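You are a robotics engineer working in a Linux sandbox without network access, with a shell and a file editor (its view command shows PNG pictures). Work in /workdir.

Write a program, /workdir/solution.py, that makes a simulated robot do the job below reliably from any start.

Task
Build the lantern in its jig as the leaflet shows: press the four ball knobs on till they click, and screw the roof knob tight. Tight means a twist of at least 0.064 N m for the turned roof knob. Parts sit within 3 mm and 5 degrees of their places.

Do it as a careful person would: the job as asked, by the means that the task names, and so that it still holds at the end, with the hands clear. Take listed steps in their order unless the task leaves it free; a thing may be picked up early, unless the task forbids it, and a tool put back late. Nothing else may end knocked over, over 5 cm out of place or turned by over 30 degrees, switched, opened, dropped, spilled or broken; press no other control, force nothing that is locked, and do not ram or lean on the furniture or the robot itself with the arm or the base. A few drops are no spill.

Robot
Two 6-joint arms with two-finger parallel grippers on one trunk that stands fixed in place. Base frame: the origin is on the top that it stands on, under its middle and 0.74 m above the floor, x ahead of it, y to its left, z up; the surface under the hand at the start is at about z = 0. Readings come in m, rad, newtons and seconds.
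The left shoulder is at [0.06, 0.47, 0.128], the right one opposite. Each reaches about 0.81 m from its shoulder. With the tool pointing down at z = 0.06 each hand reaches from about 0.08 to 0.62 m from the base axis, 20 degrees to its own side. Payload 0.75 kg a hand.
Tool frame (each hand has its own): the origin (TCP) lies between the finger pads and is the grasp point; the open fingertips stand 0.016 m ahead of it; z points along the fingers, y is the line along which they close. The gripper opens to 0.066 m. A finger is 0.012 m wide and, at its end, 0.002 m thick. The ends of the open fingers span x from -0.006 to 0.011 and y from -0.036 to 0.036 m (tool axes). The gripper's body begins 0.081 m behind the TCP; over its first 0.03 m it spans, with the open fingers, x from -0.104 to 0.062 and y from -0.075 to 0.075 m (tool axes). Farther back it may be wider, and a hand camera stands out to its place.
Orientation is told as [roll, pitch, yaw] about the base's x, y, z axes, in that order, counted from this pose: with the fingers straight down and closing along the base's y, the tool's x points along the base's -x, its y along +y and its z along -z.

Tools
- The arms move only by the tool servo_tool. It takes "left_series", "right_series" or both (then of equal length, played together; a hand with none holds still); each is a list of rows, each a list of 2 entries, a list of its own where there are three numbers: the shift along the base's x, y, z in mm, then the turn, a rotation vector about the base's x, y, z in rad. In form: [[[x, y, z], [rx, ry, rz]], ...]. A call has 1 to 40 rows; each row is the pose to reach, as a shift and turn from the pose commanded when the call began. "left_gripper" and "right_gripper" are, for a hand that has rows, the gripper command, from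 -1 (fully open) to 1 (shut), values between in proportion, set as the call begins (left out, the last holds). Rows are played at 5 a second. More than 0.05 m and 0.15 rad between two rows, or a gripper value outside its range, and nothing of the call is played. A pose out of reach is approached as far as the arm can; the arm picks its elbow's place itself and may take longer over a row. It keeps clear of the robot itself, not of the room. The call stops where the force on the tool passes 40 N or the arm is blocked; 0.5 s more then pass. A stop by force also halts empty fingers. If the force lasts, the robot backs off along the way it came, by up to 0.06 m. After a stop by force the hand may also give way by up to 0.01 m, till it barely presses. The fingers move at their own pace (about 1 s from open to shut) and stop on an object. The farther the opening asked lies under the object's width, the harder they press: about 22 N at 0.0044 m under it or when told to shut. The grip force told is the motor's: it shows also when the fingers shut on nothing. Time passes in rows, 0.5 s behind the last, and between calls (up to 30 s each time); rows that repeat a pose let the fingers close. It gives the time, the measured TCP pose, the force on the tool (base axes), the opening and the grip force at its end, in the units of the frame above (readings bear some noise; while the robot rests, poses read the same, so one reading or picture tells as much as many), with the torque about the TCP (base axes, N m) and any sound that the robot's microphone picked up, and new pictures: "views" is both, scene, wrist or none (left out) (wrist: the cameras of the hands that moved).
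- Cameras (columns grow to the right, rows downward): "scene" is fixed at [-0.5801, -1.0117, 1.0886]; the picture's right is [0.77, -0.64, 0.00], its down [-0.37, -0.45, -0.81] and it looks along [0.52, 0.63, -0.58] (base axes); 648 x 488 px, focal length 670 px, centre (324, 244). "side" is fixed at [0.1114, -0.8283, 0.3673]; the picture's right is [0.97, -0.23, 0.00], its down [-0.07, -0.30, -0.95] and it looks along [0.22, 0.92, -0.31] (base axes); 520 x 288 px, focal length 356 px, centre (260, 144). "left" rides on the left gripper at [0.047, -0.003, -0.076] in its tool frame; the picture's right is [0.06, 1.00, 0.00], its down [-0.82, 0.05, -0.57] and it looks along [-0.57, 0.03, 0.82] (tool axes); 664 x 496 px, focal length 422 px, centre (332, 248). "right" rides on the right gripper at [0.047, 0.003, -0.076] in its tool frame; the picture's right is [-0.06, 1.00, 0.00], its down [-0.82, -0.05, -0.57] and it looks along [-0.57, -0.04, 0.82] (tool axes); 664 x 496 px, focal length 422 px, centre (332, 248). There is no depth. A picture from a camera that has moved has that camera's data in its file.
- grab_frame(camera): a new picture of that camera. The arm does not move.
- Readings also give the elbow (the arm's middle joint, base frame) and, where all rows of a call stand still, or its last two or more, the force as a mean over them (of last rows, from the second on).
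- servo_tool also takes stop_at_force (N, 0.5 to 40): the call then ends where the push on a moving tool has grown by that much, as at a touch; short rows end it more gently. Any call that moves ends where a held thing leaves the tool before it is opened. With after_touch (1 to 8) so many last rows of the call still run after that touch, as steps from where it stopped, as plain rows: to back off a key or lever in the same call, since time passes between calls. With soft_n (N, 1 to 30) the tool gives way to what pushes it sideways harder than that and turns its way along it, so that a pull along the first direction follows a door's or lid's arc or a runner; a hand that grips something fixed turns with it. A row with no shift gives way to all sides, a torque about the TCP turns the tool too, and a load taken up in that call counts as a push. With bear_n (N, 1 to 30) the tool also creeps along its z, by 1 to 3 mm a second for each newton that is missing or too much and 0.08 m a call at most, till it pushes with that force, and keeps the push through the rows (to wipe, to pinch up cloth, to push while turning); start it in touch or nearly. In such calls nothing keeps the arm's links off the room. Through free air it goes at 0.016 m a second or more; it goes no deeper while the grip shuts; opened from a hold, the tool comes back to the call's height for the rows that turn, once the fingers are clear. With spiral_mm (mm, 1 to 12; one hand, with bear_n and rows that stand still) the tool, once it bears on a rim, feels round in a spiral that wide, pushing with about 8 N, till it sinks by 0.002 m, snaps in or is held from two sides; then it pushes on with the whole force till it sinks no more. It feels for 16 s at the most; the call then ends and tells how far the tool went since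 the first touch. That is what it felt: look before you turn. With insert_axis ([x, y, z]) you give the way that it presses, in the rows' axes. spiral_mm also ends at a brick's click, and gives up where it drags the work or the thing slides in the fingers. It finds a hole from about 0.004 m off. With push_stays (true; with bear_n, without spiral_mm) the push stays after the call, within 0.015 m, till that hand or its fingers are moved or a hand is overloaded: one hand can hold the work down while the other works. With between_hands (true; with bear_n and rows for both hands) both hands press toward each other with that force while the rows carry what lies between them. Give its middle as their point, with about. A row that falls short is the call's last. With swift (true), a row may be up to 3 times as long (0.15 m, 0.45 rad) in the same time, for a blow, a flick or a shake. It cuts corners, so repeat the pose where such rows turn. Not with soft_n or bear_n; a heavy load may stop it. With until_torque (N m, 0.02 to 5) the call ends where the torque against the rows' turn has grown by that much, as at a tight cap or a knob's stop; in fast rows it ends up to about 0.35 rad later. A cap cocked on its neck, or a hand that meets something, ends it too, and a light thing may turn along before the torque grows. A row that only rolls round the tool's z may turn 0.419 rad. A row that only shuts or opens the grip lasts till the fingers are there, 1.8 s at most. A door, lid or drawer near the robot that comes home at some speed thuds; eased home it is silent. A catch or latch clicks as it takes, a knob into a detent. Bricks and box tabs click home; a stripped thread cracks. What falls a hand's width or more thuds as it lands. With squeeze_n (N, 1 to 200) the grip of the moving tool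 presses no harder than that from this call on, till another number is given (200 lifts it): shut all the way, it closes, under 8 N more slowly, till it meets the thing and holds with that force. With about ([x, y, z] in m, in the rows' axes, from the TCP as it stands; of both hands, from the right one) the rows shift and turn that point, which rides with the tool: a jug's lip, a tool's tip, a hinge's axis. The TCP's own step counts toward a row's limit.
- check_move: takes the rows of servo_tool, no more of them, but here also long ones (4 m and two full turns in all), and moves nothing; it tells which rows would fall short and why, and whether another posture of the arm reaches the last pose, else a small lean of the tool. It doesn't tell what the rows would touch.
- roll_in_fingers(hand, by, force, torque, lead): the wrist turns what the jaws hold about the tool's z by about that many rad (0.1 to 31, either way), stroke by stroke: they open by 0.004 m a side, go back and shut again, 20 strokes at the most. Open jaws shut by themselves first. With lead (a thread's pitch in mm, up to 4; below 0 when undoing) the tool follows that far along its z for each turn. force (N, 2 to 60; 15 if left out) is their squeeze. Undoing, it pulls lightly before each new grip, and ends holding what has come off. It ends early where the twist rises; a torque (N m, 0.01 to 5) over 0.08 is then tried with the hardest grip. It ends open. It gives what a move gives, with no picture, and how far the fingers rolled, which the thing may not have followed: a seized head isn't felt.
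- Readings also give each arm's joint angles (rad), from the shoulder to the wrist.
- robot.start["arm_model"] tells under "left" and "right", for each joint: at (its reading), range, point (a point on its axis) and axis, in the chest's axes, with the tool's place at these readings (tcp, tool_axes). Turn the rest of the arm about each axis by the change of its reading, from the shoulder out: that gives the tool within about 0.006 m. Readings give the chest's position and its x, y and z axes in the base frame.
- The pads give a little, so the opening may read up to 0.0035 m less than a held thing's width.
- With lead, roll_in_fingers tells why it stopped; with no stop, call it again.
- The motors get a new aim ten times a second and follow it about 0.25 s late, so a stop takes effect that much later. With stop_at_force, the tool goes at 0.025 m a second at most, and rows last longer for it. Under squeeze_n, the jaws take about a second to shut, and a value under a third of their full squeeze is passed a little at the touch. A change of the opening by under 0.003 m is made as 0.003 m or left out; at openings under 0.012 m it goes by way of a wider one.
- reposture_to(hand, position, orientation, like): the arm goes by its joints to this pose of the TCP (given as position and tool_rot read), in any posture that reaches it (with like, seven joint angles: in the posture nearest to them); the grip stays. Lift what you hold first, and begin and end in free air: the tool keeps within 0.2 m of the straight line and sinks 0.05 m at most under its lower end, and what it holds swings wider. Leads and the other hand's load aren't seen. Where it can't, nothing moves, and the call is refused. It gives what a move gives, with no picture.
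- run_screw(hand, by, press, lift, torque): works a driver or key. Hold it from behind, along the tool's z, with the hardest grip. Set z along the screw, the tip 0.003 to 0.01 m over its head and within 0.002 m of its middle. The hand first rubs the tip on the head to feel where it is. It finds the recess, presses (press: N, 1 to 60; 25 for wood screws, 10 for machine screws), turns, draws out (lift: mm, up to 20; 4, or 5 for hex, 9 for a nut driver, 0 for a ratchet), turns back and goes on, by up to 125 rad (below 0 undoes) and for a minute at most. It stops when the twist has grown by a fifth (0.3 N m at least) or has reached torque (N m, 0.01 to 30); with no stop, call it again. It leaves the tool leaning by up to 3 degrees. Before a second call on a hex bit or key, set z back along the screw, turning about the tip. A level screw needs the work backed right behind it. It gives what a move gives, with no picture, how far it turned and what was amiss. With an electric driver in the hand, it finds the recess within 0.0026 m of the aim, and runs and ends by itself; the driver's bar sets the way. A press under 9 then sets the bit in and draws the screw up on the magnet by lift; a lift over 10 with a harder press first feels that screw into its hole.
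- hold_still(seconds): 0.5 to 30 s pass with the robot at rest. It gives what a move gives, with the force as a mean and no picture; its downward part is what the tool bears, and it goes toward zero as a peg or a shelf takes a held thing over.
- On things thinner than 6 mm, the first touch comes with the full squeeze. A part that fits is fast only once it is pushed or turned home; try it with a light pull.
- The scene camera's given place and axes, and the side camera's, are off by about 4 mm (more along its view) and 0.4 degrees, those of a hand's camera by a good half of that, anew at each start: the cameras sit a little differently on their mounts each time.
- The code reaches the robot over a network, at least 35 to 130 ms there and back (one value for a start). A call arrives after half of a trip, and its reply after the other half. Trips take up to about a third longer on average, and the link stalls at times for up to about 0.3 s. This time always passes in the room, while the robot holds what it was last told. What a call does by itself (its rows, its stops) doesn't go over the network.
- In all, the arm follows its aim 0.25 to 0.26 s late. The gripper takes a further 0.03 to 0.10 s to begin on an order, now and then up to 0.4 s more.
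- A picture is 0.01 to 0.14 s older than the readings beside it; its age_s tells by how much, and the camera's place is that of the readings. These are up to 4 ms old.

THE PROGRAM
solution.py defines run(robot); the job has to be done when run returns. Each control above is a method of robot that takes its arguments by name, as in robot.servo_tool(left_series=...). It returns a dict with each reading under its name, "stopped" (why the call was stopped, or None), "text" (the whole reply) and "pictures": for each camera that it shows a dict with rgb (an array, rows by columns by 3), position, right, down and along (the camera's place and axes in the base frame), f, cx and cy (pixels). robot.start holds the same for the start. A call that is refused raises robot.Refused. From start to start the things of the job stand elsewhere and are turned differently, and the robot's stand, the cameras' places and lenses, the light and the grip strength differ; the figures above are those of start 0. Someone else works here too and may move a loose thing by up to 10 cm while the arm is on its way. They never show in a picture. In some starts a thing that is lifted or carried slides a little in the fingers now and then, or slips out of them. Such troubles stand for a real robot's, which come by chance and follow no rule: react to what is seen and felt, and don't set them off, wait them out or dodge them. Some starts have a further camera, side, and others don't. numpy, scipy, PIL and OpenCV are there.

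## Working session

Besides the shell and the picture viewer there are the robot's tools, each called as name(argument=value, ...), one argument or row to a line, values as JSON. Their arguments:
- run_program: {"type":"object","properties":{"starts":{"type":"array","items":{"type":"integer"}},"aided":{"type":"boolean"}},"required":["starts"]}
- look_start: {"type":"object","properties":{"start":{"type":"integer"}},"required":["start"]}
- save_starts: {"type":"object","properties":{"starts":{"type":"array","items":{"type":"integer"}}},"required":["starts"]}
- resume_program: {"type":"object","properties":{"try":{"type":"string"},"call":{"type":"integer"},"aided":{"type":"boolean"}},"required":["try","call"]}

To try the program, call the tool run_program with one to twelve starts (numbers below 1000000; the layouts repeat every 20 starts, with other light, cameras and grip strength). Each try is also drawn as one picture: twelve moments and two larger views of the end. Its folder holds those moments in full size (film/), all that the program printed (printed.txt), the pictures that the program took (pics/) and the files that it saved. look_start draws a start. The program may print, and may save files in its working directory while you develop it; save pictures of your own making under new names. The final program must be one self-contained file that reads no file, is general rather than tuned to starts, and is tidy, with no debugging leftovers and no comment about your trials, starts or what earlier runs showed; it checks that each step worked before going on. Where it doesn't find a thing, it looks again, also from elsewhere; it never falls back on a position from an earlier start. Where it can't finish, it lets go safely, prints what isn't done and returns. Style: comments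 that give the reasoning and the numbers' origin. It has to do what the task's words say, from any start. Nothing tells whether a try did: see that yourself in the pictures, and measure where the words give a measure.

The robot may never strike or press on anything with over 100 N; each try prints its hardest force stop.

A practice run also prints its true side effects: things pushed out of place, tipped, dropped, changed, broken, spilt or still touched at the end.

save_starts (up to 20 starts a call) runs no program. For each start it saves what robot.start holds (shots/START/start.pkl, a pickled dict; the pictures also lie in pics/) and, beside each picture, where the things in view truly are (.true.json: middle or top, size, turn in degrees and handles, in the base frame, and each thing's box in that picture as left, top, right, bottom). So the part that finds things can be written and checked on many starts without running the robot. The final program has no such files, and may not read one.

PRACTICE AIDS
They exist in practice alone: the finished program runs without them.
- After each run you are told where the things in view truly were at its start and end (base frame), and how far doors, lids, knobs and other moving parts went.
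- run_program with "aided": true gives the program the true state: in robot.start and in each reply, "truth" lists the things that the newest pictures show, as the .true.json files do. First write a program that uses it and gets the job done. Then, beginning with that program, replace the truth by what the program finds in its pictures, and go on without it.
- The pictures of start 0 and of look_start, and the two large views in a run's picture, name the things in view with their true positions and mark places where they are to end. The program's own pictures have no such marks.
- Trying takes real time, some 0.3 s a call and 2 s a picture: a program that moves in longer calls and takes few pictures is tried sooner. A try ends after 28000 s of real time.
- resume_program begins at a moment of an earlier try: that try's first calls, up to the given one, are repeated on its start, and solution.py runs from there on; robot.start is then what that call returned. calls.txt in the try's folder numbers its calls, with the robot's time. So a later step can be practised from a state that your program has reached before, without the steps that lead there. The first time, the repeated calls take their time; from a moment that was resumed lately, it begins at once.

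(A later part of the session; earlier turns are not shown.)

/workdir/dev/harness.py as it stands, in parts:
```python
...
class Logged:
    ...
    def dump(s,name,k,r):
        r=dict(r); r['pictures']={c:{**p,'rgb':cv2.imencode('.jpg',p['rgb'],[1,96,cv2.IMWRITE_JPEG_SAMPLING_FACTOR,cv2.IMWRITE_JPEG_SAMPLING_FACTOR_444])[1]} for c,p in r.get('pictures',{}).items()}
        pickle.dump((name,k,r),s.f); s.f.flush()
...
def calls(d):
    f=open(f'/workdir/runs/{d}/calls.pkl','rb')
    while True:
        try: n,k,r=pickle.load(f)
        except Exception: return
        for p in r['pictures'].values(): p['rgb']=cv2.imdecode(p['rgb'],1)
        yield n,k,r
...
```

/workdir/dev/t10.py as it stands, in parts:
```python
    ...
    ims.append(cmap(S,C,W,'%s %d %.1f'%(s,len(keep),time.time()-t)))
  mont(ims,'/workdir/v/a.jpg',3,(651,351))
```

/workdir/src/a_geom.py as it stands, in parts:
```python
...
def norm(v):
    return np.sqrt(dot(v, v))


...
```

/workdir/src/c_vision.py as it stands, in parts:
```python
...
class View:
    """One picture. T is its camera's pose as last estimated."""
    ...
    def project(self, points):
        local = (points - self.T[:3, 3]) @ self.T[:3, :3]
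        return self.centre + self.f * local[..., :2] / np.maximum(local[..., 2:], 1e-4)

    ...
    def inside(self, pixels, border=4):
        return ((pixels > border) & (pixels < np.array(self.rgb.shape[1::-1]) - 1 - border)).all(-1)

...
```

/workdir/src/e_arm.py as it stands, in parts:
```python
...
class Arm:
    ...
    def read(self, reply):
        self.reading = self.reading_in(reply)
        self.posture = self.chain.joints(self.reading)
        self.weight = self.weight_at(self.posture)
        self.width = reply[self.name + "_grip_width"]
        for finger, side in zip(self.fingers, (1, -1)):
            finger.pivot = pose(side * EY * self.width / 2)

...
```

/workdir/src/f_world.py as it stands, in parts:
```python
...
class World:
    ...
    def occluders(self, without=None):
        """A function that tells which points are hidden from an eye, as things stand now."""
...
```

run_program(
  starts=[80,81,82,83,84,85,86,87,89,90,93,95],
  aided=true,
)

```text
start 80: the program ran to its end; ended at 429 s after 211 calls; force stops 1, the hardest at 48 N; side effects: none; picture: runs/019_start80/film.png
truly, at the start (base frame, m): corner post middle [0.247, 0.165, 0.083], turned -90.0 degrees; cross panel middle [0.247, 0.285, 0.064], turned -90.0 degrees; corner post middle [0.309, 0.165, 0.083], turned -90.0 degrees; cross panel middle [0.309, 0.285, 0.064], turned -90.0 degrees; corner post middle [0.371, 0.165, 0.083], turned -90.0 degrees; cross panel middle [0.371, 0.285, 0.064], turned -90.0 degrees; corner post middle [0.433, 0.165, 0.083], turned -90.0 degrees; cross panel middle [0.433, 0.285, 0.064], turned -90.0 degrees; pillar candle middle [0.486, 0.073, 0.033], turned -160.0 degrees; square top frame middle [0.3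, -0.19, 0.017], turned -90.0 degrees; tin roof middle [0.496, -0.2, 0.035], turned 89.0 degrees; ball knob middle [0.409, -0.301, 0.01], turned -145.0 degrees; ball knob middle [0.365, -0.325, 0.01], turned 97.0 degrees; ball knob middle [0.503, -0.108, 0.01], turned -66.0 degrees; ball knob middle [0.276, -0.361, 0.01], turned -119.0 degrees; turned roof knob middle [0.496, 0.222, 0.022], turned 144.0 degrees
truly, at the end (base frame, m): corner post middle [0.384, -0.041, 0.1], turned -88.0 degrees; cross panel middle [0.279, 0.283, 0.069], turned -90.0 degrees; corner post middle [0.309, 0.165, 0.083], turned -90.0 degrees; cross panel middle [0.313, 0.285, 0.064], turned -90.0 degrees; corner post middle [0.371, 0.165, 0.083], turned -90.0 degrees; cross panel middle [0.371, 0.285, 0.064], turned -90.0 degrees; corner post middle [0.433, 0.165, 0.083], turned -90.0 degrees; cross panel middle [0.433, 0.285, 0.064], turned -90.0 degrees; pillar candle middle [0.466, 0.011, 0.033], turned -163.0 degrees; square top frame middle [0.335, -0.121, 0.029], turned -122.0 degrees; tin roof middle [0.456, -0.065, 0.053], turned 63.0 degrees; ball knob middle [0.409, -0.301, 0.01], turned -145.0 degrees; ball knob middle [0.269, -0.085, 0.013], turned 149.0 degrees; ball knob middle [0.442, 0.079, 0.007], turned -107.0 degrees; ball knob middle [0.276, -0.361, 0.01], turned -119.0 degrees; turned roof knob middle [0.506, 0.301, 0.013], turned 62.0 degrees

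start 81: the program ran to its end; ended at 452 s after 224 calls; force stops 0; side effects: none; picture: runs/019_start81/film.png
truly, at the start (base frame, m): corner post middle [0.247, 0.165, 0.083], turned -90.0 degrees; cross panel middle [0.247, 0.285, 0.064], turned -90.0 degrees; corner post middle [0.309, 0.165, 0.083], turned -90.0 degrees; cross panel middle [0.309, 0.285, 0.064], turned -90.0 degrees; corner post middle [0.371, 0.165, 0.083], turned -90.0 degrees; cross panel middle [0.371, 0.285, 0.064], turned -90.0 degrees; corner post middle [0.433, 0.165, 0.083], turned -90.0 degrees; cross panel middle [0.433, 0.285, 0.064], turned -90.0 degrees; pillar candle middle [0.449, -0.138, 0.033], turned 87.0 degrees; square top frame middle [0.3, -0.19, 0.017], turned -90.0 degrees; tin roof middle [0.576, -0.295, 0.035], turned 27.0 degrees; ball knob middle [0.178, -0.058, 0.01], turned 52.0 degrees; ball knob middle [0.443, -0.054, 0.01], turned -5.0 degrees; ball knob middle [0.422, -0.25, 0.01], turned -19.0 degrees; ball knob middle [0.161, -0.22, 0.01], turned 74.0 degrees; turned roof knob middle [0.122, 0.013, 0.022], turned -73.0 degrees
truly, at the end (base frame, m): corner post middle [0.247, 0.165, 0.083], turned -90.0 degrees; cross panel middle [0.247, 0.285, 0.064], turned -90.0 degrees; corner post middle [0.309, 0.165, 0.083], turned -90.0 degrees; cross panel middle [0.347, 0.281, 0.074], turned -90.0 degrees; corner post middle [0.391, 0.065, 0.103], turned -90.0 degrees; cross panel middle [0.375, 0.285, 0.064], turned -90.0 degrees; corner post middle [0.433, 0.165, 0.083], turned -90.0 degrees; cross panel middle [0.433, 0.285, 0.064], turned -90.0 degrees; pillar candle middle [0.321, 0.01, 0.052], turned 71.0 degrees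; square top frame middle [0.349, -0.111, 0.026], turned -110.0 degrees; tin roof middle [0.579, -0.297, 0.035], turned 27.0 degrees; ball knob middle [0.16, -0.052, 0.011], turned -147.0 degrees; ball knob middle [0.433, 0.001, 0.01], turned -115.0 degrees; ball knob middle [0.422, -0.25, 0.01], turned -19.0 degrees; ball knob middle [0.106, -0.12, 0.01], turned -19.0 degrees; turned roof knob middle [0.277, 0.042, 0.039], turned -41.0 degrees

start 82: the program ran to its end; ended at 454 s after 207 calls; force stops 0; side effects: none; picture: runs/019_start82/film.png
truly, at the start (base frame, m): corner post middle [0.247, 0.165, 0.083], turned -90.0 degrees; cross panel middle [0.247, 0.285, 0.064], turned -90.0 degrees; corner post middle [0.309, 0.165, 0.083], turned -90.0 degrees; cross panel middle [0.309, 0.285, 0.064], turned -90.0 degrees; corner post middle [0.371, 0.165, 0.083], turned -90.0 degrees; cross panel middle [0.371, 0.285, 0.064], turned -90.0 degrees; corner post middle [0.433, 0.165, 0.083], turned -90.0 degrees; cross panel middle [0.433, 0.285, 0.064], turned -90.0 degrees; pillar candle middle [0.502, -0.079, 0.033], turned -147.0 degrees; square top frame middle [0.3, -0.19, 0.017], turned -90.0 degrees; tin roof middle [0.481, -0.262, 0.035], turned 74.0 degrees; ball knob middle [0.337, -0.422, 0.01], turned -8.0 degrees; ball knob middle [0.211, 0.033, 0.01], turned 1.0 degrees; ball knob middle [0.175, -0.314, 0.01], turned 85.0 degrees; ball knob middle [0.096, -0.036, 0.01], turned -155.0 degrees; turned roof knob middle [0.517, 0.066, 0.022], turned 132.0 degrees
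truly, at the end (base frame, m): corner post middle [0.247, 0.165, 0.083], turned -90.0 degrees; cross panel middle [0.243, 0.285, 0.064], turned -90.0 degrees; corner post middle [0.309, 0.165, 0.083], turned -90.0 degrees; cross panel middle [0.277, 0.286, 0.069], turned -90.0 degrees; corner post middle [0.372, 0.165, 0.083], turned -90.0 degrees; cross panel middle [0.371, 0.285, 0.064], turned -90.0 degrees; corner post middle [0.433, 0.165, 0.083], turned -90.0 degrees; cross panel middle [0.433, 0.285, 0.064], turned -90.0 degrees; pillar candle middle [0.308, -0.046, 0.05], turned 123.0 degrees; square top frame middle [0.303, -0.191, 0.017], turned -90.0 degrees; tin roof middle [0.465, -0.191, 0.035], turned 78.0 degrees; ball knob middle [0.337, -0.422, 0.01], turned -8.0 degrees; ball knob middle [0.38, 0.016, 0.036], turned -81.0 degrees; ball knob middle [0.175, -0.314, 0.01], turned 85.0 degrees; ball knob middle [0.13, -0.038, 0.01], turned 45.0 degrees; turned roof knob middle [0.346, 0.023, 0.037], turned 119.0 degrees

start 83: the program ran to its end; ended at 431 s after 214 calls; force stops 0; side effects: none; picture: runs/019_start83/film.png
truly, at the start (base frame, m): corner post middle [0.247, 0.215, 0.083], turned -90.0 degrees; cross panel middle [0.247, 0.335, 0.064], turned -90.0 degrees; corner post middle [0.309, 0.215, 0.083], turned -90.0 degrees; cross panel middle [0.309, 0.335, 0.064], turned -90.0 degrees; corner post middle [0.371, 0.215, 0.083], turned -90.0 degrees; cross panel middle [0.371, 0.335, 0.064], turned -90.0 degrees; corner post middle [0.433, 0.215, 0.083], turned -90.0 degrees; cross panel middle [0.433, 0.335, 0.064], turned -90.0 degrees; pillar candle middle [0.553, 0.396, 0.033], turned 173.0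 degrees; square top frame middle [0.3, -0.14, 0.017], turned -90.0 degrees; tin roof middle [0.442, -0.202, 0.035], turned -176.0 degrees; ball knob middle [0.408, -0.285, 0.01], turned 109.0 degrees; ball knob middle [0.145, -0.016, 0.01], turned -25.0 degrees; ball knob middle [0.191, -0.176, 0.01], turned -7.0 degrees; ball knob middle [0.119, -0.18, 0.01], turned 116.0 degrees; turned roof knob middle [0.173, -0.082, 0.022], turned 149.0 degrees
truly, at the end (base frame, m): corner post middle [0.269, 0.174, 0.035], turned 90.0 degrees; cross panel middle [0.232, 0.334, 0.074], turned -90.0 degrees; corner post middle [0.31, 0.215, 0.083], turned -90.0 degrees; cross panel middle [0.309, 0.335, 0.064], turned -90.0 degrees; corner post middle [0.371, 0.215, 0.083], turned -90.0 degrees; cross panel middle [0.371, 0.335, 0.064], turned -90.0 degrees; corner post middle [0.433, 0.215, 0.083], turned -90.0 degrees; cross panel middle [0.433, 0.335, 0.064], turned -90.0 degrees; pillar candle middle [0.553, 0.396, 0.033], turned 174.0 degrees; square top frame middle [0.33, -0.05, 0.027], turned -90.0 degrees; tin roof middle [0.435, -0.191, 0.035], turned -176.0 degrees; ball knob middle [0.408, -0.285, 0.01], turned 109.0 degrees; ball knob middle [0.145, -0.018, 0.01], turned -22.0 degrees; ball knob middle [0.28, -0.036, 0.013], turned -172.0 degrees; ball knob middle [0.096, 0.008, 0.01], turned 128.0 degrees; turned roof knob middle [0.148, -0.066, 0.013], turned 44.0 degrees

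start 84: the program ran to its end; ended at 449 s after 215 calls; force stops 0; side effects: none; picture: runs/019_start84/film.png
truly, at the start (base frame, m): corner post middle [0.247, 0.115, 0.083], turned -90.0 degrees; cross panel middle [0.247, 0.235, 0.064], turned -90.0 degrees; corner post middle [0.309, 0.115, 0.083], turned -90.0 degrees; cross panel middle [0.309, 0.235, 0.064], turned -90.0 degrees; corner post middle [0.371, 0.115, 0.083], turned -90.0 degrees; cross panel middle [0.371, 0.235, 0.064], turned -90.0 degrees; corner post middle [0.433, 0.115, 0.083], turned -90.0 degrees; cross panel middle [0.433, 0.235, 0.064], turned -90.0 degrees; pillar candle middle [0.384, 0.358, 0.033], turned -44.0 degrees; square top frame middle [0.3, -0.24, 0.017], turned -90.0 degrees; tin roof middle [0.473, -0.263, 0.035], turned 136.0 degrees; ball knob middle [0.19, -0.467, 0.01], turned 8.0 degrees; ball knob middle [0.18, -0.277, 0.01], turned -139.0 degrees; ball knob middle [0.456, -0.391, 0.01], turned -132.0 degrees; ball knob middle [0.243, -0.37, 0.01], turned -96.0 degrees; turned roof knob middle [0.473, -0.1, 0.022], turned -67.0 degrees
truly, at the end (base frame, m): corner post middle [0.247, 0.115, 0.083], turned -90.0 degrees; cross panel middle [0.247, 0.235, 0.064], turned -90.0 degrees; corner post middle [0.309, 0.115, 0.083], turned -90.0 degrees; cross panel middle [0.309, 0.235, 0.064], turned -90.0 degrees; corner post middle [0.371, 0.115, 0.083], turned -90.0 degrees; cross panel middle [0.369, 0.233, 0.064], turned -90.0 degrees; corner post middle [0.433, 0.115, 0.083], turned -90.0 degrees; cross panel middle [0.433, 0.235, 0.064], turned -90.0 degrees; pillar candle middle [0.377, 0.353, 0.033], turned -33.0 degrees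; square top frame middle [0.26, -0.199, 0.025], turned -132.0 degrees; tin roof middle [0.457, -0.233, 0.035], turned 158.0 degrees; ball knob middle [0.19, -0.467, 0.01], turned 8.0 degrees; ball knob middle [0.34, -0.004, 0.036], turned -25.0 degrees; ball knob middle [0.456, -0.391, 0.01], turned -132.0 degrees; ball knob middle [0.307, -0.21, 0.011], turned 179.0 degrees; turned roof knob middle [0.325, -0.038, 0.041], turned -87.0 degrees

start 85: the program ran to its end; ended at 221 s after 104 calls; force stops 0; side effects: none; picture: runs/019_start85/film.png
truly, at the start (base frame, m): corner post middle [0.197, 0.115, 0.083], turned -90.0 degrees; cross panel middle [0.197, 0.235, 0.064], turned -90.0 degrees; corner post middle [0.259, 0.115, 0.083], turned -90.0 degrees; cross panel middle [0.259, 0.235, 0.064], turned -90.0 degrees; corner post middle [0.321, 0.115, 0.083], turned -90.0 degrees; cross panel middle [0.321, 0.235, 0.064], turned -90.0 degrees; corner post middle [0.383, 0.115, 0.083], turned -90.0 degrees; cross panel middle [0.383, 0.235, 0.064], turned -90.0 degrees; pillar candle middle [0.079, -0.056, 0.033], turned -3.0 degrees; square top frame middle [0.25, -0.24, 0.017], turned -90.0 degrees; tin roof middle [0.517, -0.341, 0.035], turned 72.0 degrees; ball knob middle [0.13, -0.122, 0.01], turned 39.0 degrees; ball knob middle [0.175, -0.367, 0.01], turned -31.0 degrees; ball knob middle [0.446, -0.241, 0.01], turned 123.0 degrees; ball knob middle [0.385, -0.202, 0.01], turned 72.0 degrees; turned roof knob middle [0.439, -0.087, 0.022], turned -15.0 degrees
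truly, at the end (base frame, m): corner post middle [0.197, 0.115, 0.083], turned -90.0 degrees; cross panel middle [0.197, 0.235, 0.064], turned -90.0 degrees; corner post middle [0.259, 0.115, 0.083], turned -90.0 degrees; cross panel middle [0.259, 0.235, 0.064], turned -90.0 degrees; corner post middle [0.321, 0.115, 0.083], turned -90.0 degrees; cross panel middle [0.321, 0.235, 0.064], turned -90.0 degrees; corner post middle [0.383, 0.115, 0.083], turned -90.0 degrees; cross panel middle [0.383, 0.235, 0.064], turned -90.0 degrees; pillar candle middle [0.079, -0.06, 0.033], turned -9.0 degrees; square top frame middle [0.25, -0.24, 0.017], turned -90.0 degrees; tin roof middle [0.517, -0.341, 0.035], turned 72.0 degrees; ball knob middle [0.13, -0.122, 0.01], turned 39.0 degrees; ball knob middle [0.233, -0.339, 0.01], turned 50.0 degrees; ball knob middle [0.442, -0.244, 0.01], turned 124.0 degrees; ball knob middle [0.385, -0.202, 0.01], turned 72.0 degrees; turned roof knob middle [0.505, -0.196, 0.013], turned -53.0 degrees

start 86: the program ran to its end; ended at 447 s after 215 calls; force stops 0; side effects: none; picture: runs/019_start86/film.png
truly, at the start (base frame, m): corner post middle [0.197, 0.265, 0.083], turned -90.0 degrees; cross panel middle [0.197, 0.385, 0.064], turned -90.0 degrees; corner post middle [0.259, 0.265, 0.083], turned -90.0 degrees; cross panel middle [0.259, 0.385, 0.064], turned -90.0 degrees; corner post middle [0.321, 0.265, 0.083], turned -90.0 degrees; cross panel middle [0.321, 0.385, 0.064], turned -90.0 degrees; corner post middle [0.383, 0.265, 0.083], turned -90.0 degrees; cross panel middle [0.383, 0.385, 0.064], turned -90.0 degrees; pillar candle middle [0.077, 0.15, 0.033], turned 135.0 degrees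; square top frame middle [0.25, -0.09, 0.017], turned -90.0 degrees; tin roof middle [0.445, -0.095, 0.035], turned -94.0 degrees; ball knob middle [0.307, -0.284, 0.01], turned 69.0 degrees; ball knob middle [0.113, -0.153, 0.01], turned 133.0 degrees; ball knob middle [0.504, 0.054, 0.01], turned -3.0 degrees; ball knob middle [0.297, -0.222, 0.01], turned 35.0 degrees; turned roof knob middle [0.425, 0.121, 0.022], turned -42.0 degrees
truly, at the end (base frame, m): corner post middle [0.379, -0.009, 0.011], turned -11.0 degrees; cross panel middle [0.197, 0.385, 0.064], turned -90.0 degrees; corner post middle [0.259, 0.265, 0.083], turned -90.0 degrees; cross panel middle [0.259, 0.385, 0.064], turned -90.0 degrees; corner post middle [0.321, 0.265, 0.083], turned -90.0 degrees; cross panel middle [0.267, 0.511, 0.013], turned 162.0 degrees; corner post middle [0.383, 0.265, 0.083], turned -90.0 degrees; cross panel middle [0.383, 0.385, 0.064], turned -90.0 degrees; pillar candle middle [0.209, 0.102, 0.059], turned 62.0 degrees; square top frame middle [0.25, -0.089, 0.017], turned -90.0 degrees; tin roof middle [0.484, 0.176, 0.027], turned -179.0 degrees; ball knob middle [0.307, -0.284, 0.01], turned 69.0 degrees; ball knob middle [0.305, 0.095, 0.036], turned 127.0 degrees; ball knob middle [0.506, 0.058, 0.01], turned 0.0 degrees; ball knob middle [0.297, -0.222, 0.01], turned 35.0 degrees; turned roof knob middle [0.276, 0.1, 0.041], turned -9.0 degrees

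start 87: the program ran to its end; ended at 420 s after 208 calls; force stops 0; side effects: none; picture: runs/019_start87/film.png
truly, at the start (base frame, m): corner post middle [0.247, 0.165, 0.083], turned -90.0 degrees; cross panel middle [0.247, 0.285, 0.064], turned -90.0 degrees; corner post middle [0.309, 0.165, 0.083], turned -90.0 degrees; cross panel middle [0.309, 0.285, 0.064], turned -90.0 degrees; corner post middle [0.371, 0.165, 0.083], turned -90.0 degrees; cross panel middle [0.371, 0.285, 0.064], turned -90.0 degrees; corner post middle [0.433, 0.165, 0.083], turned -90.0 degrees; cross panel middle [0.433, 0.285, 0.064], turned -90.0 degrees; pillar candle middle [0.598, 0.333, 0.033], turned -3.0 degrees; square top frame middle [0.3, -0.19, 0.017], turned -90.0 degrees; tin roof middle [0.454, -0.159, 0.035], turned -14.0 degrees; ball knob middle [0.504, -0.277, 0.01], turned 75.0 degrees; ball knob middle [0.429, -0.391, 0.01], turned 110.0 degrees; ball knob middle [0.053, -0.322, 0.01], turned -19.0 degrees; ball knob middle [0.289, -0.31, 0.01], turned -66.0 degrees; turned roof knob middle [0.434, -0.333, 0.022], turned 15.0 degrees
truly, at the end (base frame, m): corner post middle [0.247, 0.165, 0.083], turned -90.0 degrees; cross panel middle [0.247, 0.285, 0.064], turned -90.0 degrees; corner post middle [0.309, 0.165, 0.083], turned -90.0 degrees; cross panel middle [0.313, 0.283, 0.064], turned -90.0 degrees; corner post middle [0.371, 0.165, 0.083], turned -90.0 degrees; cross panel middle [0.371, 0.285, 0.064], turned -90.0 degrees; corner post middle [0.309, 0.026, 0.037], turned -130.0 degrees; cross panel middle [0.433, 0.285, 0.064], turned -90.0 degrees; pillar candle middle [0.435, 0.084, 0.033], turned -30.0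 degrees; square top frame middle [0.397, -0.027, 0.036], turned -171.0 degrees; tin roof middle [0.311, -0.095, 0.051], turned 38.0 degrees; ball knob middle [0.531, -0.261, 0.007], turned 153.0 degrees; ball knob middle [0.429, -0.392, 0.01], turned 109.0 degrees; ball knob middle [0.108, -0.217, 0.01], turned -56.0 degrees; turned roof knob middle [0.438, -0.351, 0.013], turned 2.0 degrees; turned pillar middle [0.385, -0.557, 0.082], turned -90.0 degrees

start 89: the program ran to its end; ended at 422 s after 204 calls; force stops 0; side effects: none; picture: runs/019_start89/film.png
truly, at the start (base frame, m): corner post middle [0.247, 0.115, 0.083], turned -90.0 degrees; cross panel middle [0.247, 0.235, 0.064], turned -90.0 degrees; corner post middle [0.309, 0.115, 0.083], turned -90.0 degrees; cross panel middle [0.309, 0.235, 0.064], turned -90.0 degrees; corner post middle [0.371, 0.115, 0.083], turned -90.0 degrees; cross panel middle [0.371, 0.235, 0.064], turned -90.0 degrees; corner post middle [0.433, 0.115, 0.083], turned -90.0 degrees; cross panel middle [0.433, 0.235, 0.064], turned -90.0 degrees; pillar candle middle [0.501, -0.129, 0.033], turned -178.0 degrees; square top frame middle [0.3, -0.24, 0.017], turned -90.0 degrees; tin roof middle [0.54, -0.347, 0.035], turned -85.0 degrees; ball knob middle [0.467, -0.244, 0.01], turned -51.0 degrees; ball knob middle [0.336, -0.365, 0.01], turned -86.0 degrees; ball knob middle [0.229, -0.376, 0.01], turned -46.0 degrees; ball knob middle [0.425, -0.374, 0.01], turned -132.0 degrees; turned roof knob middle [0.168, -0.092, 0.022], turned 5.0 degrees
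truly, at the end (base frame, m): corner post middle [0.247, 0.115, 0.083], turned -90.0 degrees; cross panel middle [0.247, 0.235, 0.064], turned -90.0 degrees; corner post middle [0.309, 0.115, 0.083], turned -90.0 degrees; cross panel middle [0.309, 0.235, 0.064], turned -90.0 degrees; corner post middle [0.41, 0.127, 0.032], turned 141.0 degrees; cross panel middle [0.414, 0.269, 0.067], turned -1.0 degrees; corner post middle [0.447, 0.12, 0.085], turned -89.0 degrees; cross panel middle [0.437, 0.237, 0.064], turned -90.0 degrees; pillar candle middle [0.487, -0.132, 0.033], turned -178.0 degrees; square top frame middle [0.29, -0.229, 0.017], turned -102.0 degrees; tin roof middle [0.515, -0.332, 0.035], turned -88.0 degrees; ball knob middle [0.467, -0.244, 0.01], turned -51.0 degrees; ball knob middle [0.343, -0.328, 0.01], turned -62.0 degrees; ball knob middle [0.306, -0.367, 0.01], turned -54.0 degrees; ball knob middle [0.425, -0.374, 0.01], turned -132.0 degrees; turned roof knob middle [0.172, -0.077, 0.013], turned 126.0 degrees

start 90: the program ran to its end; ended at 438 s after 208 calls; force stops 0; side effects: none; picture: runs/019_start90/film.png
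truly, at the start (base frame, m): corner post middle [0.247, 0.165, 0.083], turned -90.0 degrees; cross panel middle [0.247, 0.285, 0.064], turned -90.0 degrees; corner post middle [0.309, 0.165, 0.083], turned -90.0 degrees; cross panel middle [0.309, 0.285, 0.064], turned -90.0 degrees; corner post middle [0.371, 0.165, 0.083], turned -90.0 degrees; cross panel middle [0.371, 0.285, 0.064], turned -90.0 degrees; corner post middle [0.433, 0.165, 0.083], turned -90.0 degrees; cross panel middle [0.433, 0.285, 0.064], turned -90.0 degrees; pillar candle middle [0.47, 0.047, 0.033], turned 28.0 degrees; square top frame middle [0.3, -0.19, 0.017], turned -90.0 degrees; tin roof middle [0.458, -0.198, 0.035], turned -102.0 degrees; ball knob middle [0.4, -0.377, 0.01], turned 99.0 degrees; ball knob middle [0.49, -0.098, 0.01], turned -132.0 degrees; ball knob middle [0.32, -0.336, 0.01], turned -49.0 degrees; ball knob middle [0.156, -0.288, 0.01], turned -160.0 degrees; turned roof knob middle [0.59, -0.251, 0.022], turned 124.0 degrees
truly, at the end (base frame, m): corner post middle [0.247, 0.165, 0.083], turned -90.0 degrees; cross panel middle [0.211, 0.41, 0.002], turned 171.0 degrees; corner post middle [0.309, 0.165, 0.083], turned -90.0 degrees; cross panel middle [0.309, 0.285, 0.064], turned -90.0 degrees; corner post middle [0.371, 0.165, 0.083], turned -90.0 degrees; cross panel middle [0.371, 0.285, 0.064], turned -90.0 degrees; corner post middle [0.489, 0.016, 0.011], turned -98.0 degrees; cross panel middle [0.433, 0.285, 0.064], turned -90.0 degrees; pillar candle middle [0.534, 0.088, 0.024], turned 21.0 degrees; square top frame middle [0.297, -0.193, 0.017], turned -91.0 degrees; tin roof middle [0.479, -0.188, 0.035], turned -138.0 degrees; ball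 knob middle [0.399, -0.373, 0.01], turned 99.0 degrees; ball knob middle [0.452, -0.029, 0.01], turned -115.0 degrees; ball knob middle [0.32, -0.336, 0.01], turned -49.0 degrees; ball knob middle [0.156, -0.288, 0.01], turned -160.0 degrees; turned roof knob middle [0.31, 0.014, 0.041], turned -143.0 degrees

start 93: the program ran to its end; ended at 412 s after 204 calls; force stops 0; side effects: none; picture: runs/019_start93/film.png
truly, at the start (base frame, m): corner post middle [0.247, 0.115, 0.083], turned -90.0 degrees; cross panel middle [0.247, 0.235, 0.064], turned -90.0 degrees; corner post middle [0.309, 0.115, 0.083], turned -90.0 degrees; cross panel middle [0.309, 0.235, 0.064], turned -90.0 degrees; corner post middle [0.371, 0.115, 0.083], turned -90.0 degrees; cross panel middle [0.371, 0.235, 0.064], turned -90.0 degrees; corner post middle [0.433, 0.115, 0.083], turned -90.0 degrees; cross panel middle [0.433, 0.235, 0.064], turned -90.0 degrees; pillar candle middle [0.499, 0.048, 0.033], turned -81.0 degrees; square top frame middle [0.3, -0.24, 0.017], turned -90.0 degrees; tin roof middle [0.536, -0.371, 0.035], turned 81.0 degrees; ball knob middle [0.179, -0.27, 0.01], turned -117.0 degrees; ball knob middle [0.089, -0.262, 0.01], turned 54.0 degrees; ball knob middle [0.52, -0.258, 0.01], turned -91.0 degrees; ball knob middle [0.485, -0.13, 0.01], turned 121.0 degrees; turned roof knob middle [0.185, -0.133, 0.022], turned 129.0 degrees
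truly, at the end (base frame, m): corner post middle [0.247, 0.115, 0.083], turned -90.0 degrees; cross panel middle [0.247, 0.235, 0.064], turned -90.0 degrees; corner post middle [0.309, 0.115, 0.083], turned -90.0 degrees; cross panel middle [0.309, 0.235, 0.064], turned -90.0 degrees; corner post middle [0.371, 0.115, 0.083], turned -90.0 degrees; cross panel middle [0.371, 0.235, 0.064], turned -90.0 degrees; corner post middle [0.525, 0.094, 0.011], turned -145.0 degrees; cross panel middle [0.43, 0.233, 0.064], turned -90.0 degrees; pillar candle middle [0.489, 0.058, 0.033], turned -83.0 degrees; square top frame middle [0.261, -0.129, 0.03], turned 173.0 degrees; tin roof middle [0.521, -0.35, 0.035], turned 72.0 degrees; ball knob middle [0.179, -0.27, 0.01], turned -117.0 degrees; ball knob middle [0.089, -0.262, 0.01], turned 54.0 degrees; ball knob middle [0.482, -0.255, 0.007], turned -83.0 degrees; ball knob middle [0.332, -0.086, 0.036], turned 126.0 degrees; turned roof knob middle [0.159, -0.076, 0.013], turned -73.0 degrees

start 95: the program ran to its end; ended at 457 s after 220 calls; force stops 0; side effects: none; picture: runs/019_start95/film.png
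truly, at the start (base frame, m): corner post middle [0.247, 0.215, 0.083], turned -90.0 degrees; cross panel middle [0.247, 0.335, 0.064], turned -90.0 degrees; corner post middle [0.309, 0.215, 0.083], turned -90.0 degrees; cross panel middle [0.309, 0.335, 0.064], turned -90.0 degrees; corner post middle [0.371, 0.215, 0.083], turned -90.0 degrees; cross panel middle [0.371, 0.335, 0.064], turned -90.0 degrees; corner post middle [0.433, 0.215, 0.083], turned -90.0 degrees; cross panel middle [0.433, 0.335, 0.064], turned -90.0 degrees; pillar candle middle [0.507, -0.034, 0.033], turned -78.0 degrees; square top frame middle [0.3, -0.14, 0.017], turned -90.0 degrees; tin roof middle [0.47, -0.211, 0.035], turned -80.0 degrees; ball knob middle [0.183, 0.09, 0.01], turned 145.0 degrees; ball knob middle [0.391, -0.299, 0.01], turned 134.0 degrees; ball knob middle [0.431, -0.052, 0.01], turned -54.0 degrees; ball knob middle [0.273, -0.376, 0.01], turned 101.0 degrees; turned roof knob middle [0.467, 0.119, 0.022], turned 108.0 degrees
truly, at the end (base frame, m): corner post middle [0.247, 0.215, 0.083], turned -90.0 degrees; cross panel middle [0.247, 0.335, 0.064], turned -90.0 degrees; corner post middle [0.309, 0.215, 0.083], turned -90.0 degrees; cross panel middle [0.309, 0.335, 0.064], turned -90.0 degrees; corner post middle [0.371, 0.215, 0.083], turned -90.0 degrees; cross panel middle [0.404, 0.312, 0.073], turned -86.0 degrees; corner post middle [0.488, 0.267, 0.011], turned 93.0 degrees; cross panel middle [0.437, 0.335, 0.064], turned -90.0 degrees; pillar candle middle [0.32, 0.06, 0.052], turned -57.0 degrees; square top frame middle [0.307, -0.137, 0.017], turned -90.0 degrees; tin roof middle [0.308, 0.051, 0.12], turned -103.0 degrees; ball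 knob middle [-0.003, 0.008, 0.01], turned 101.0 degrees; ball knob middle [0.391, -0.299, 0.01], turned 134.0 degrees; ball knob middle [0.429, 0.17, 0.011], turned 108.0 degrees; ball knob middle [0.273, -0.376, 0.01], turned 101.0 degrees; turned roof knob middle [0.466, 0.12, 0.022], turned 107.0 degrees
```

```bash
cd /workdir; grep -E "FAIL|SKIP|STOPPED" runs/019*/log.txt | cut -c10-260; cat > dev/dropset.py <<'E'
import sys; sys.path[:0]=['/workdir/dev']
import harness,pickle,numpy as np,glob,cv2,re
NAMES={'post':'corner post','panel':'cross panel','candle':'pillar candle','frame':'square top frame','roof':'tin roof','ball knob':'ball knob','roof knob':'turned roof knob'}
if __name__=='__main__':
    S=harness.load(); cases=[]
    for d in sorted(glob.glob('/workdir/runs/019*')):
        fs=sorted(glob.glob(d+'/drop*.pkl')); ns=[int(f[-8:-4]) for f in fs]; C={}; seen=[]
        for i,(nm,k,r) in enumerate(harness.calls(d.split('/')[-1])):
            if i in ns: C[i]=r
            seen.append(r.get('truth') or [])
        for j in range(0,len(fs)-3,4):
            n,idx,at,W=pickle.load(open(fs[j],'rb')); name=W.parts[idx].name
            lo=max(int(m) for m in re.findall(r'(\d+)/\d+ DROP',open(d+'/log.txt').read()) if int(m)<n)
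            old=[t for s in seen[:lo] for t in s if t['name']==NAMES[name]]
            new=[t for s in seen[n:ns[j+3]+2] for t in s if t['name']==NAMES[name]]
            moved=[t for t in new if all(np.abs(np.subtract(t['centre'],o['centre'])).max()>.0045 or abs(t['tilt']-o['tilt'])>3 for o in old)]
            if not new: print('unseen',d[-2:],name); continue
            t=min((moved or new)[::-1],key=lambda t:np.linalg.norm(np.subtract(t['centre'],at)[:2])-t['tilt']*1e-2*bool(moved))
            cases.append(dict(run=d[-2:],name=name,idx=idx,at=at,truth=t,files=fs[j:j+4],pics=[C[i]['pictures'] for i in ns[j:j+4]]))
    for c in cases:
        for P in c['pics']:
            for p in P.values(): p['rgb']=cv2.imencode('.jpg',p['rgb'],[1,98,cv2.IMWRITE_JPEG_SAMPLING_FACTOR,cv2.IMWRITE_JPEG_SAMPLING_FACTOR_444])[1]
    pickle.dump(cases,open('/workdir/dev/cases.pkl','wb'))
    for name in NAMES:
        print(name,' '.join('%s:h%.0f/z%.0f/t%d'%(c['run'],c['at'][2]*1e3,c['truth']['centre'][2]*1e3,c['truth']['tilt']) for c in cases if c['name']==name))
def load(S,c):
    for f,P in zip(c['files'],c['pics']):
        W=pickle.load(open(f,'rb'))[3]; (cam,p),=P.items(); p=dict(p,rgb=cv2.imdecode(p['rgb'],1))
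        yield W,S.View(p,W.cameras[cam]),p
E
python3 dev/dropset.py; cat > dev/t12.py <<'E'
from dropset import *
S=harness.load(); cases=pickle.load(open('/workdir/dev/cases.pkl','rb')); tiles=[]
for name in sys.argv[2:]:
  for c in cases:
    if c['name']==name and c['truth']['tilt']>3:
        X=np.array(c['truth']['centre']); best=None
        for W,v,_ in load(S,c):
            px=v.project(X); sc=v.inside(px,40)*(1-W.occluders()(v.T[:3,3],X[None]+[[0,0,.01]],v.camera.arm)[0])/np.linalg.norm(X-v.T[:3,3])
            if best is None or sc>best[0]: best=sc,v,px
        _,v,px=best; r=W.parts[c['idx']].shape.radius*1.3*v.f/np.linalg.norm(X-v.T[:3,3]); N=int(sys.argv[1]); k=N/2/r
        im=cv2.warpAffine(v.rgb[...,::-1],np.array([[k,0,N/2-k*px[0]],[0,k,N/2-k*px[1]]]),(N,N),flags=cv2.INTER_CUBIC); cv2.putText(im,'%s t%d'%(c['run'],c['truth']['tilt']),(2,12),0,.45,(0,255,255)); tiles.append(im)
n=1200//N; tiles+=[0*tiles[0]]*(-len(tiles)%n); cv2.imwrite('/workdir/v/a.jpg',np.vstack([np.hstack(tiles[i:i+n]) for i in range(0,len(tiles),n)]))
E
cd dev; python3 t12.py 150 "ball knob" "roof knob" candle post panel roof frame
```

```text
start80/log.txt:198/404 STOPPED stopped in row 8 (right hand): the force on the tool passed its limit at 48 N (the readings are from after the stop); the commanded pose is now the measured one
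start85/log.txt:92/192 STOPPED stopped in row 8 (right hand): the held thing left the tool; the commanded pose is now the measured one
start85/log.txt:104/220 FAIL 33 AttributeError("Can't get local object 'arm_drop.<locals>.play'") ['checkpoint:45']
post 80:h61/z89/t0 81:h70/z103/t0 82:h56/z83/t0 83:h104/z35/t93 84:h50/z83/t0 86:h65/z35/t92 87:h70/z103/t0 89:h207/z32/t89 90:h66/z11/t90 93:h150/z11/t90 95:h84/z11/t90
panel 80:h134/z69/t34 81:h191/z74/t29 82:h189/z69/t34 83:h132/z74/t15 84:h40/z64/t2 86:h145/z13/t100 87:h121/z64/t4 89:h196/z67/t90 90:h145/z2/t90 93:h121/z64/t3 95:h158/z73/t34
candle 80:h54/z33/t0 81:h55/z52/t0 82:h50/z50/t90 83:h32/z33/t0 84:h183/z33/t0 85:h34/z33/t0 86:h86/z59/t0 87:h93/z33/t0 89:h58/z33/t0 90:h56/z24/t90 93:h55/z33/t0 95:h50/z52/t0
frame 80:h77/z29/t8 81:h136/z26/t6 82:h85/z17/t0 83:h184/z27/t7 84:h85/z25/t5 86:h47/z17/t0 87:h180/z36/t25 89:h76/z17/t0 90:h87/z17/t0 93:h130/z30/t14 95:h41/z17/t0
roof 80:h178/z53/t59 81:h110/z35/t0 82:h111/z35/t0 83:h74/z35/t0 84:h61/z35/t0 86:h184/z27/t121 87:h182/z61/t0 89:h72/z35/t0 90:h45/z35/t0 93:h86/z35/t0 95:h178/z120/t0
ball knob 80:h181/z7/t180 80:h184/z13/t17 81:h87/z10/t121 81:h186/z11/t90 82:h185/z36/t0 82:h186/z10/t180 83:h132/z10/t0 83:h163/z13/t15 84:h186/z36/t0 84:h158/z11/t93 85:h88/z10/t0 85:h32/z10/t0 86:h182/z36/t0 86:h30/z10/t0 87:h67/z7/t180 87:h74/z10/t0 89:h92/z10/t0 89:h65/z10/t0 90:h124/z10/t0 90:h33/z10/t0 93:h53/z7/t180 93:h183/z36/t0 95:h183/z11/t90 95:h178/z10/t0
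roof knob 80:h181/z13/t95 81:h220/z39/t95 82:h232/z37/t80 83:h124/z13/t95 84:h236/z41/t0 85:h192/z13/t95 86:h237/z41/t0 87:h70/z13/t95 89:h97/z13/t95 90:h233/z41/t0 93:h110/z13/t95 95:h29/z22/t0
```

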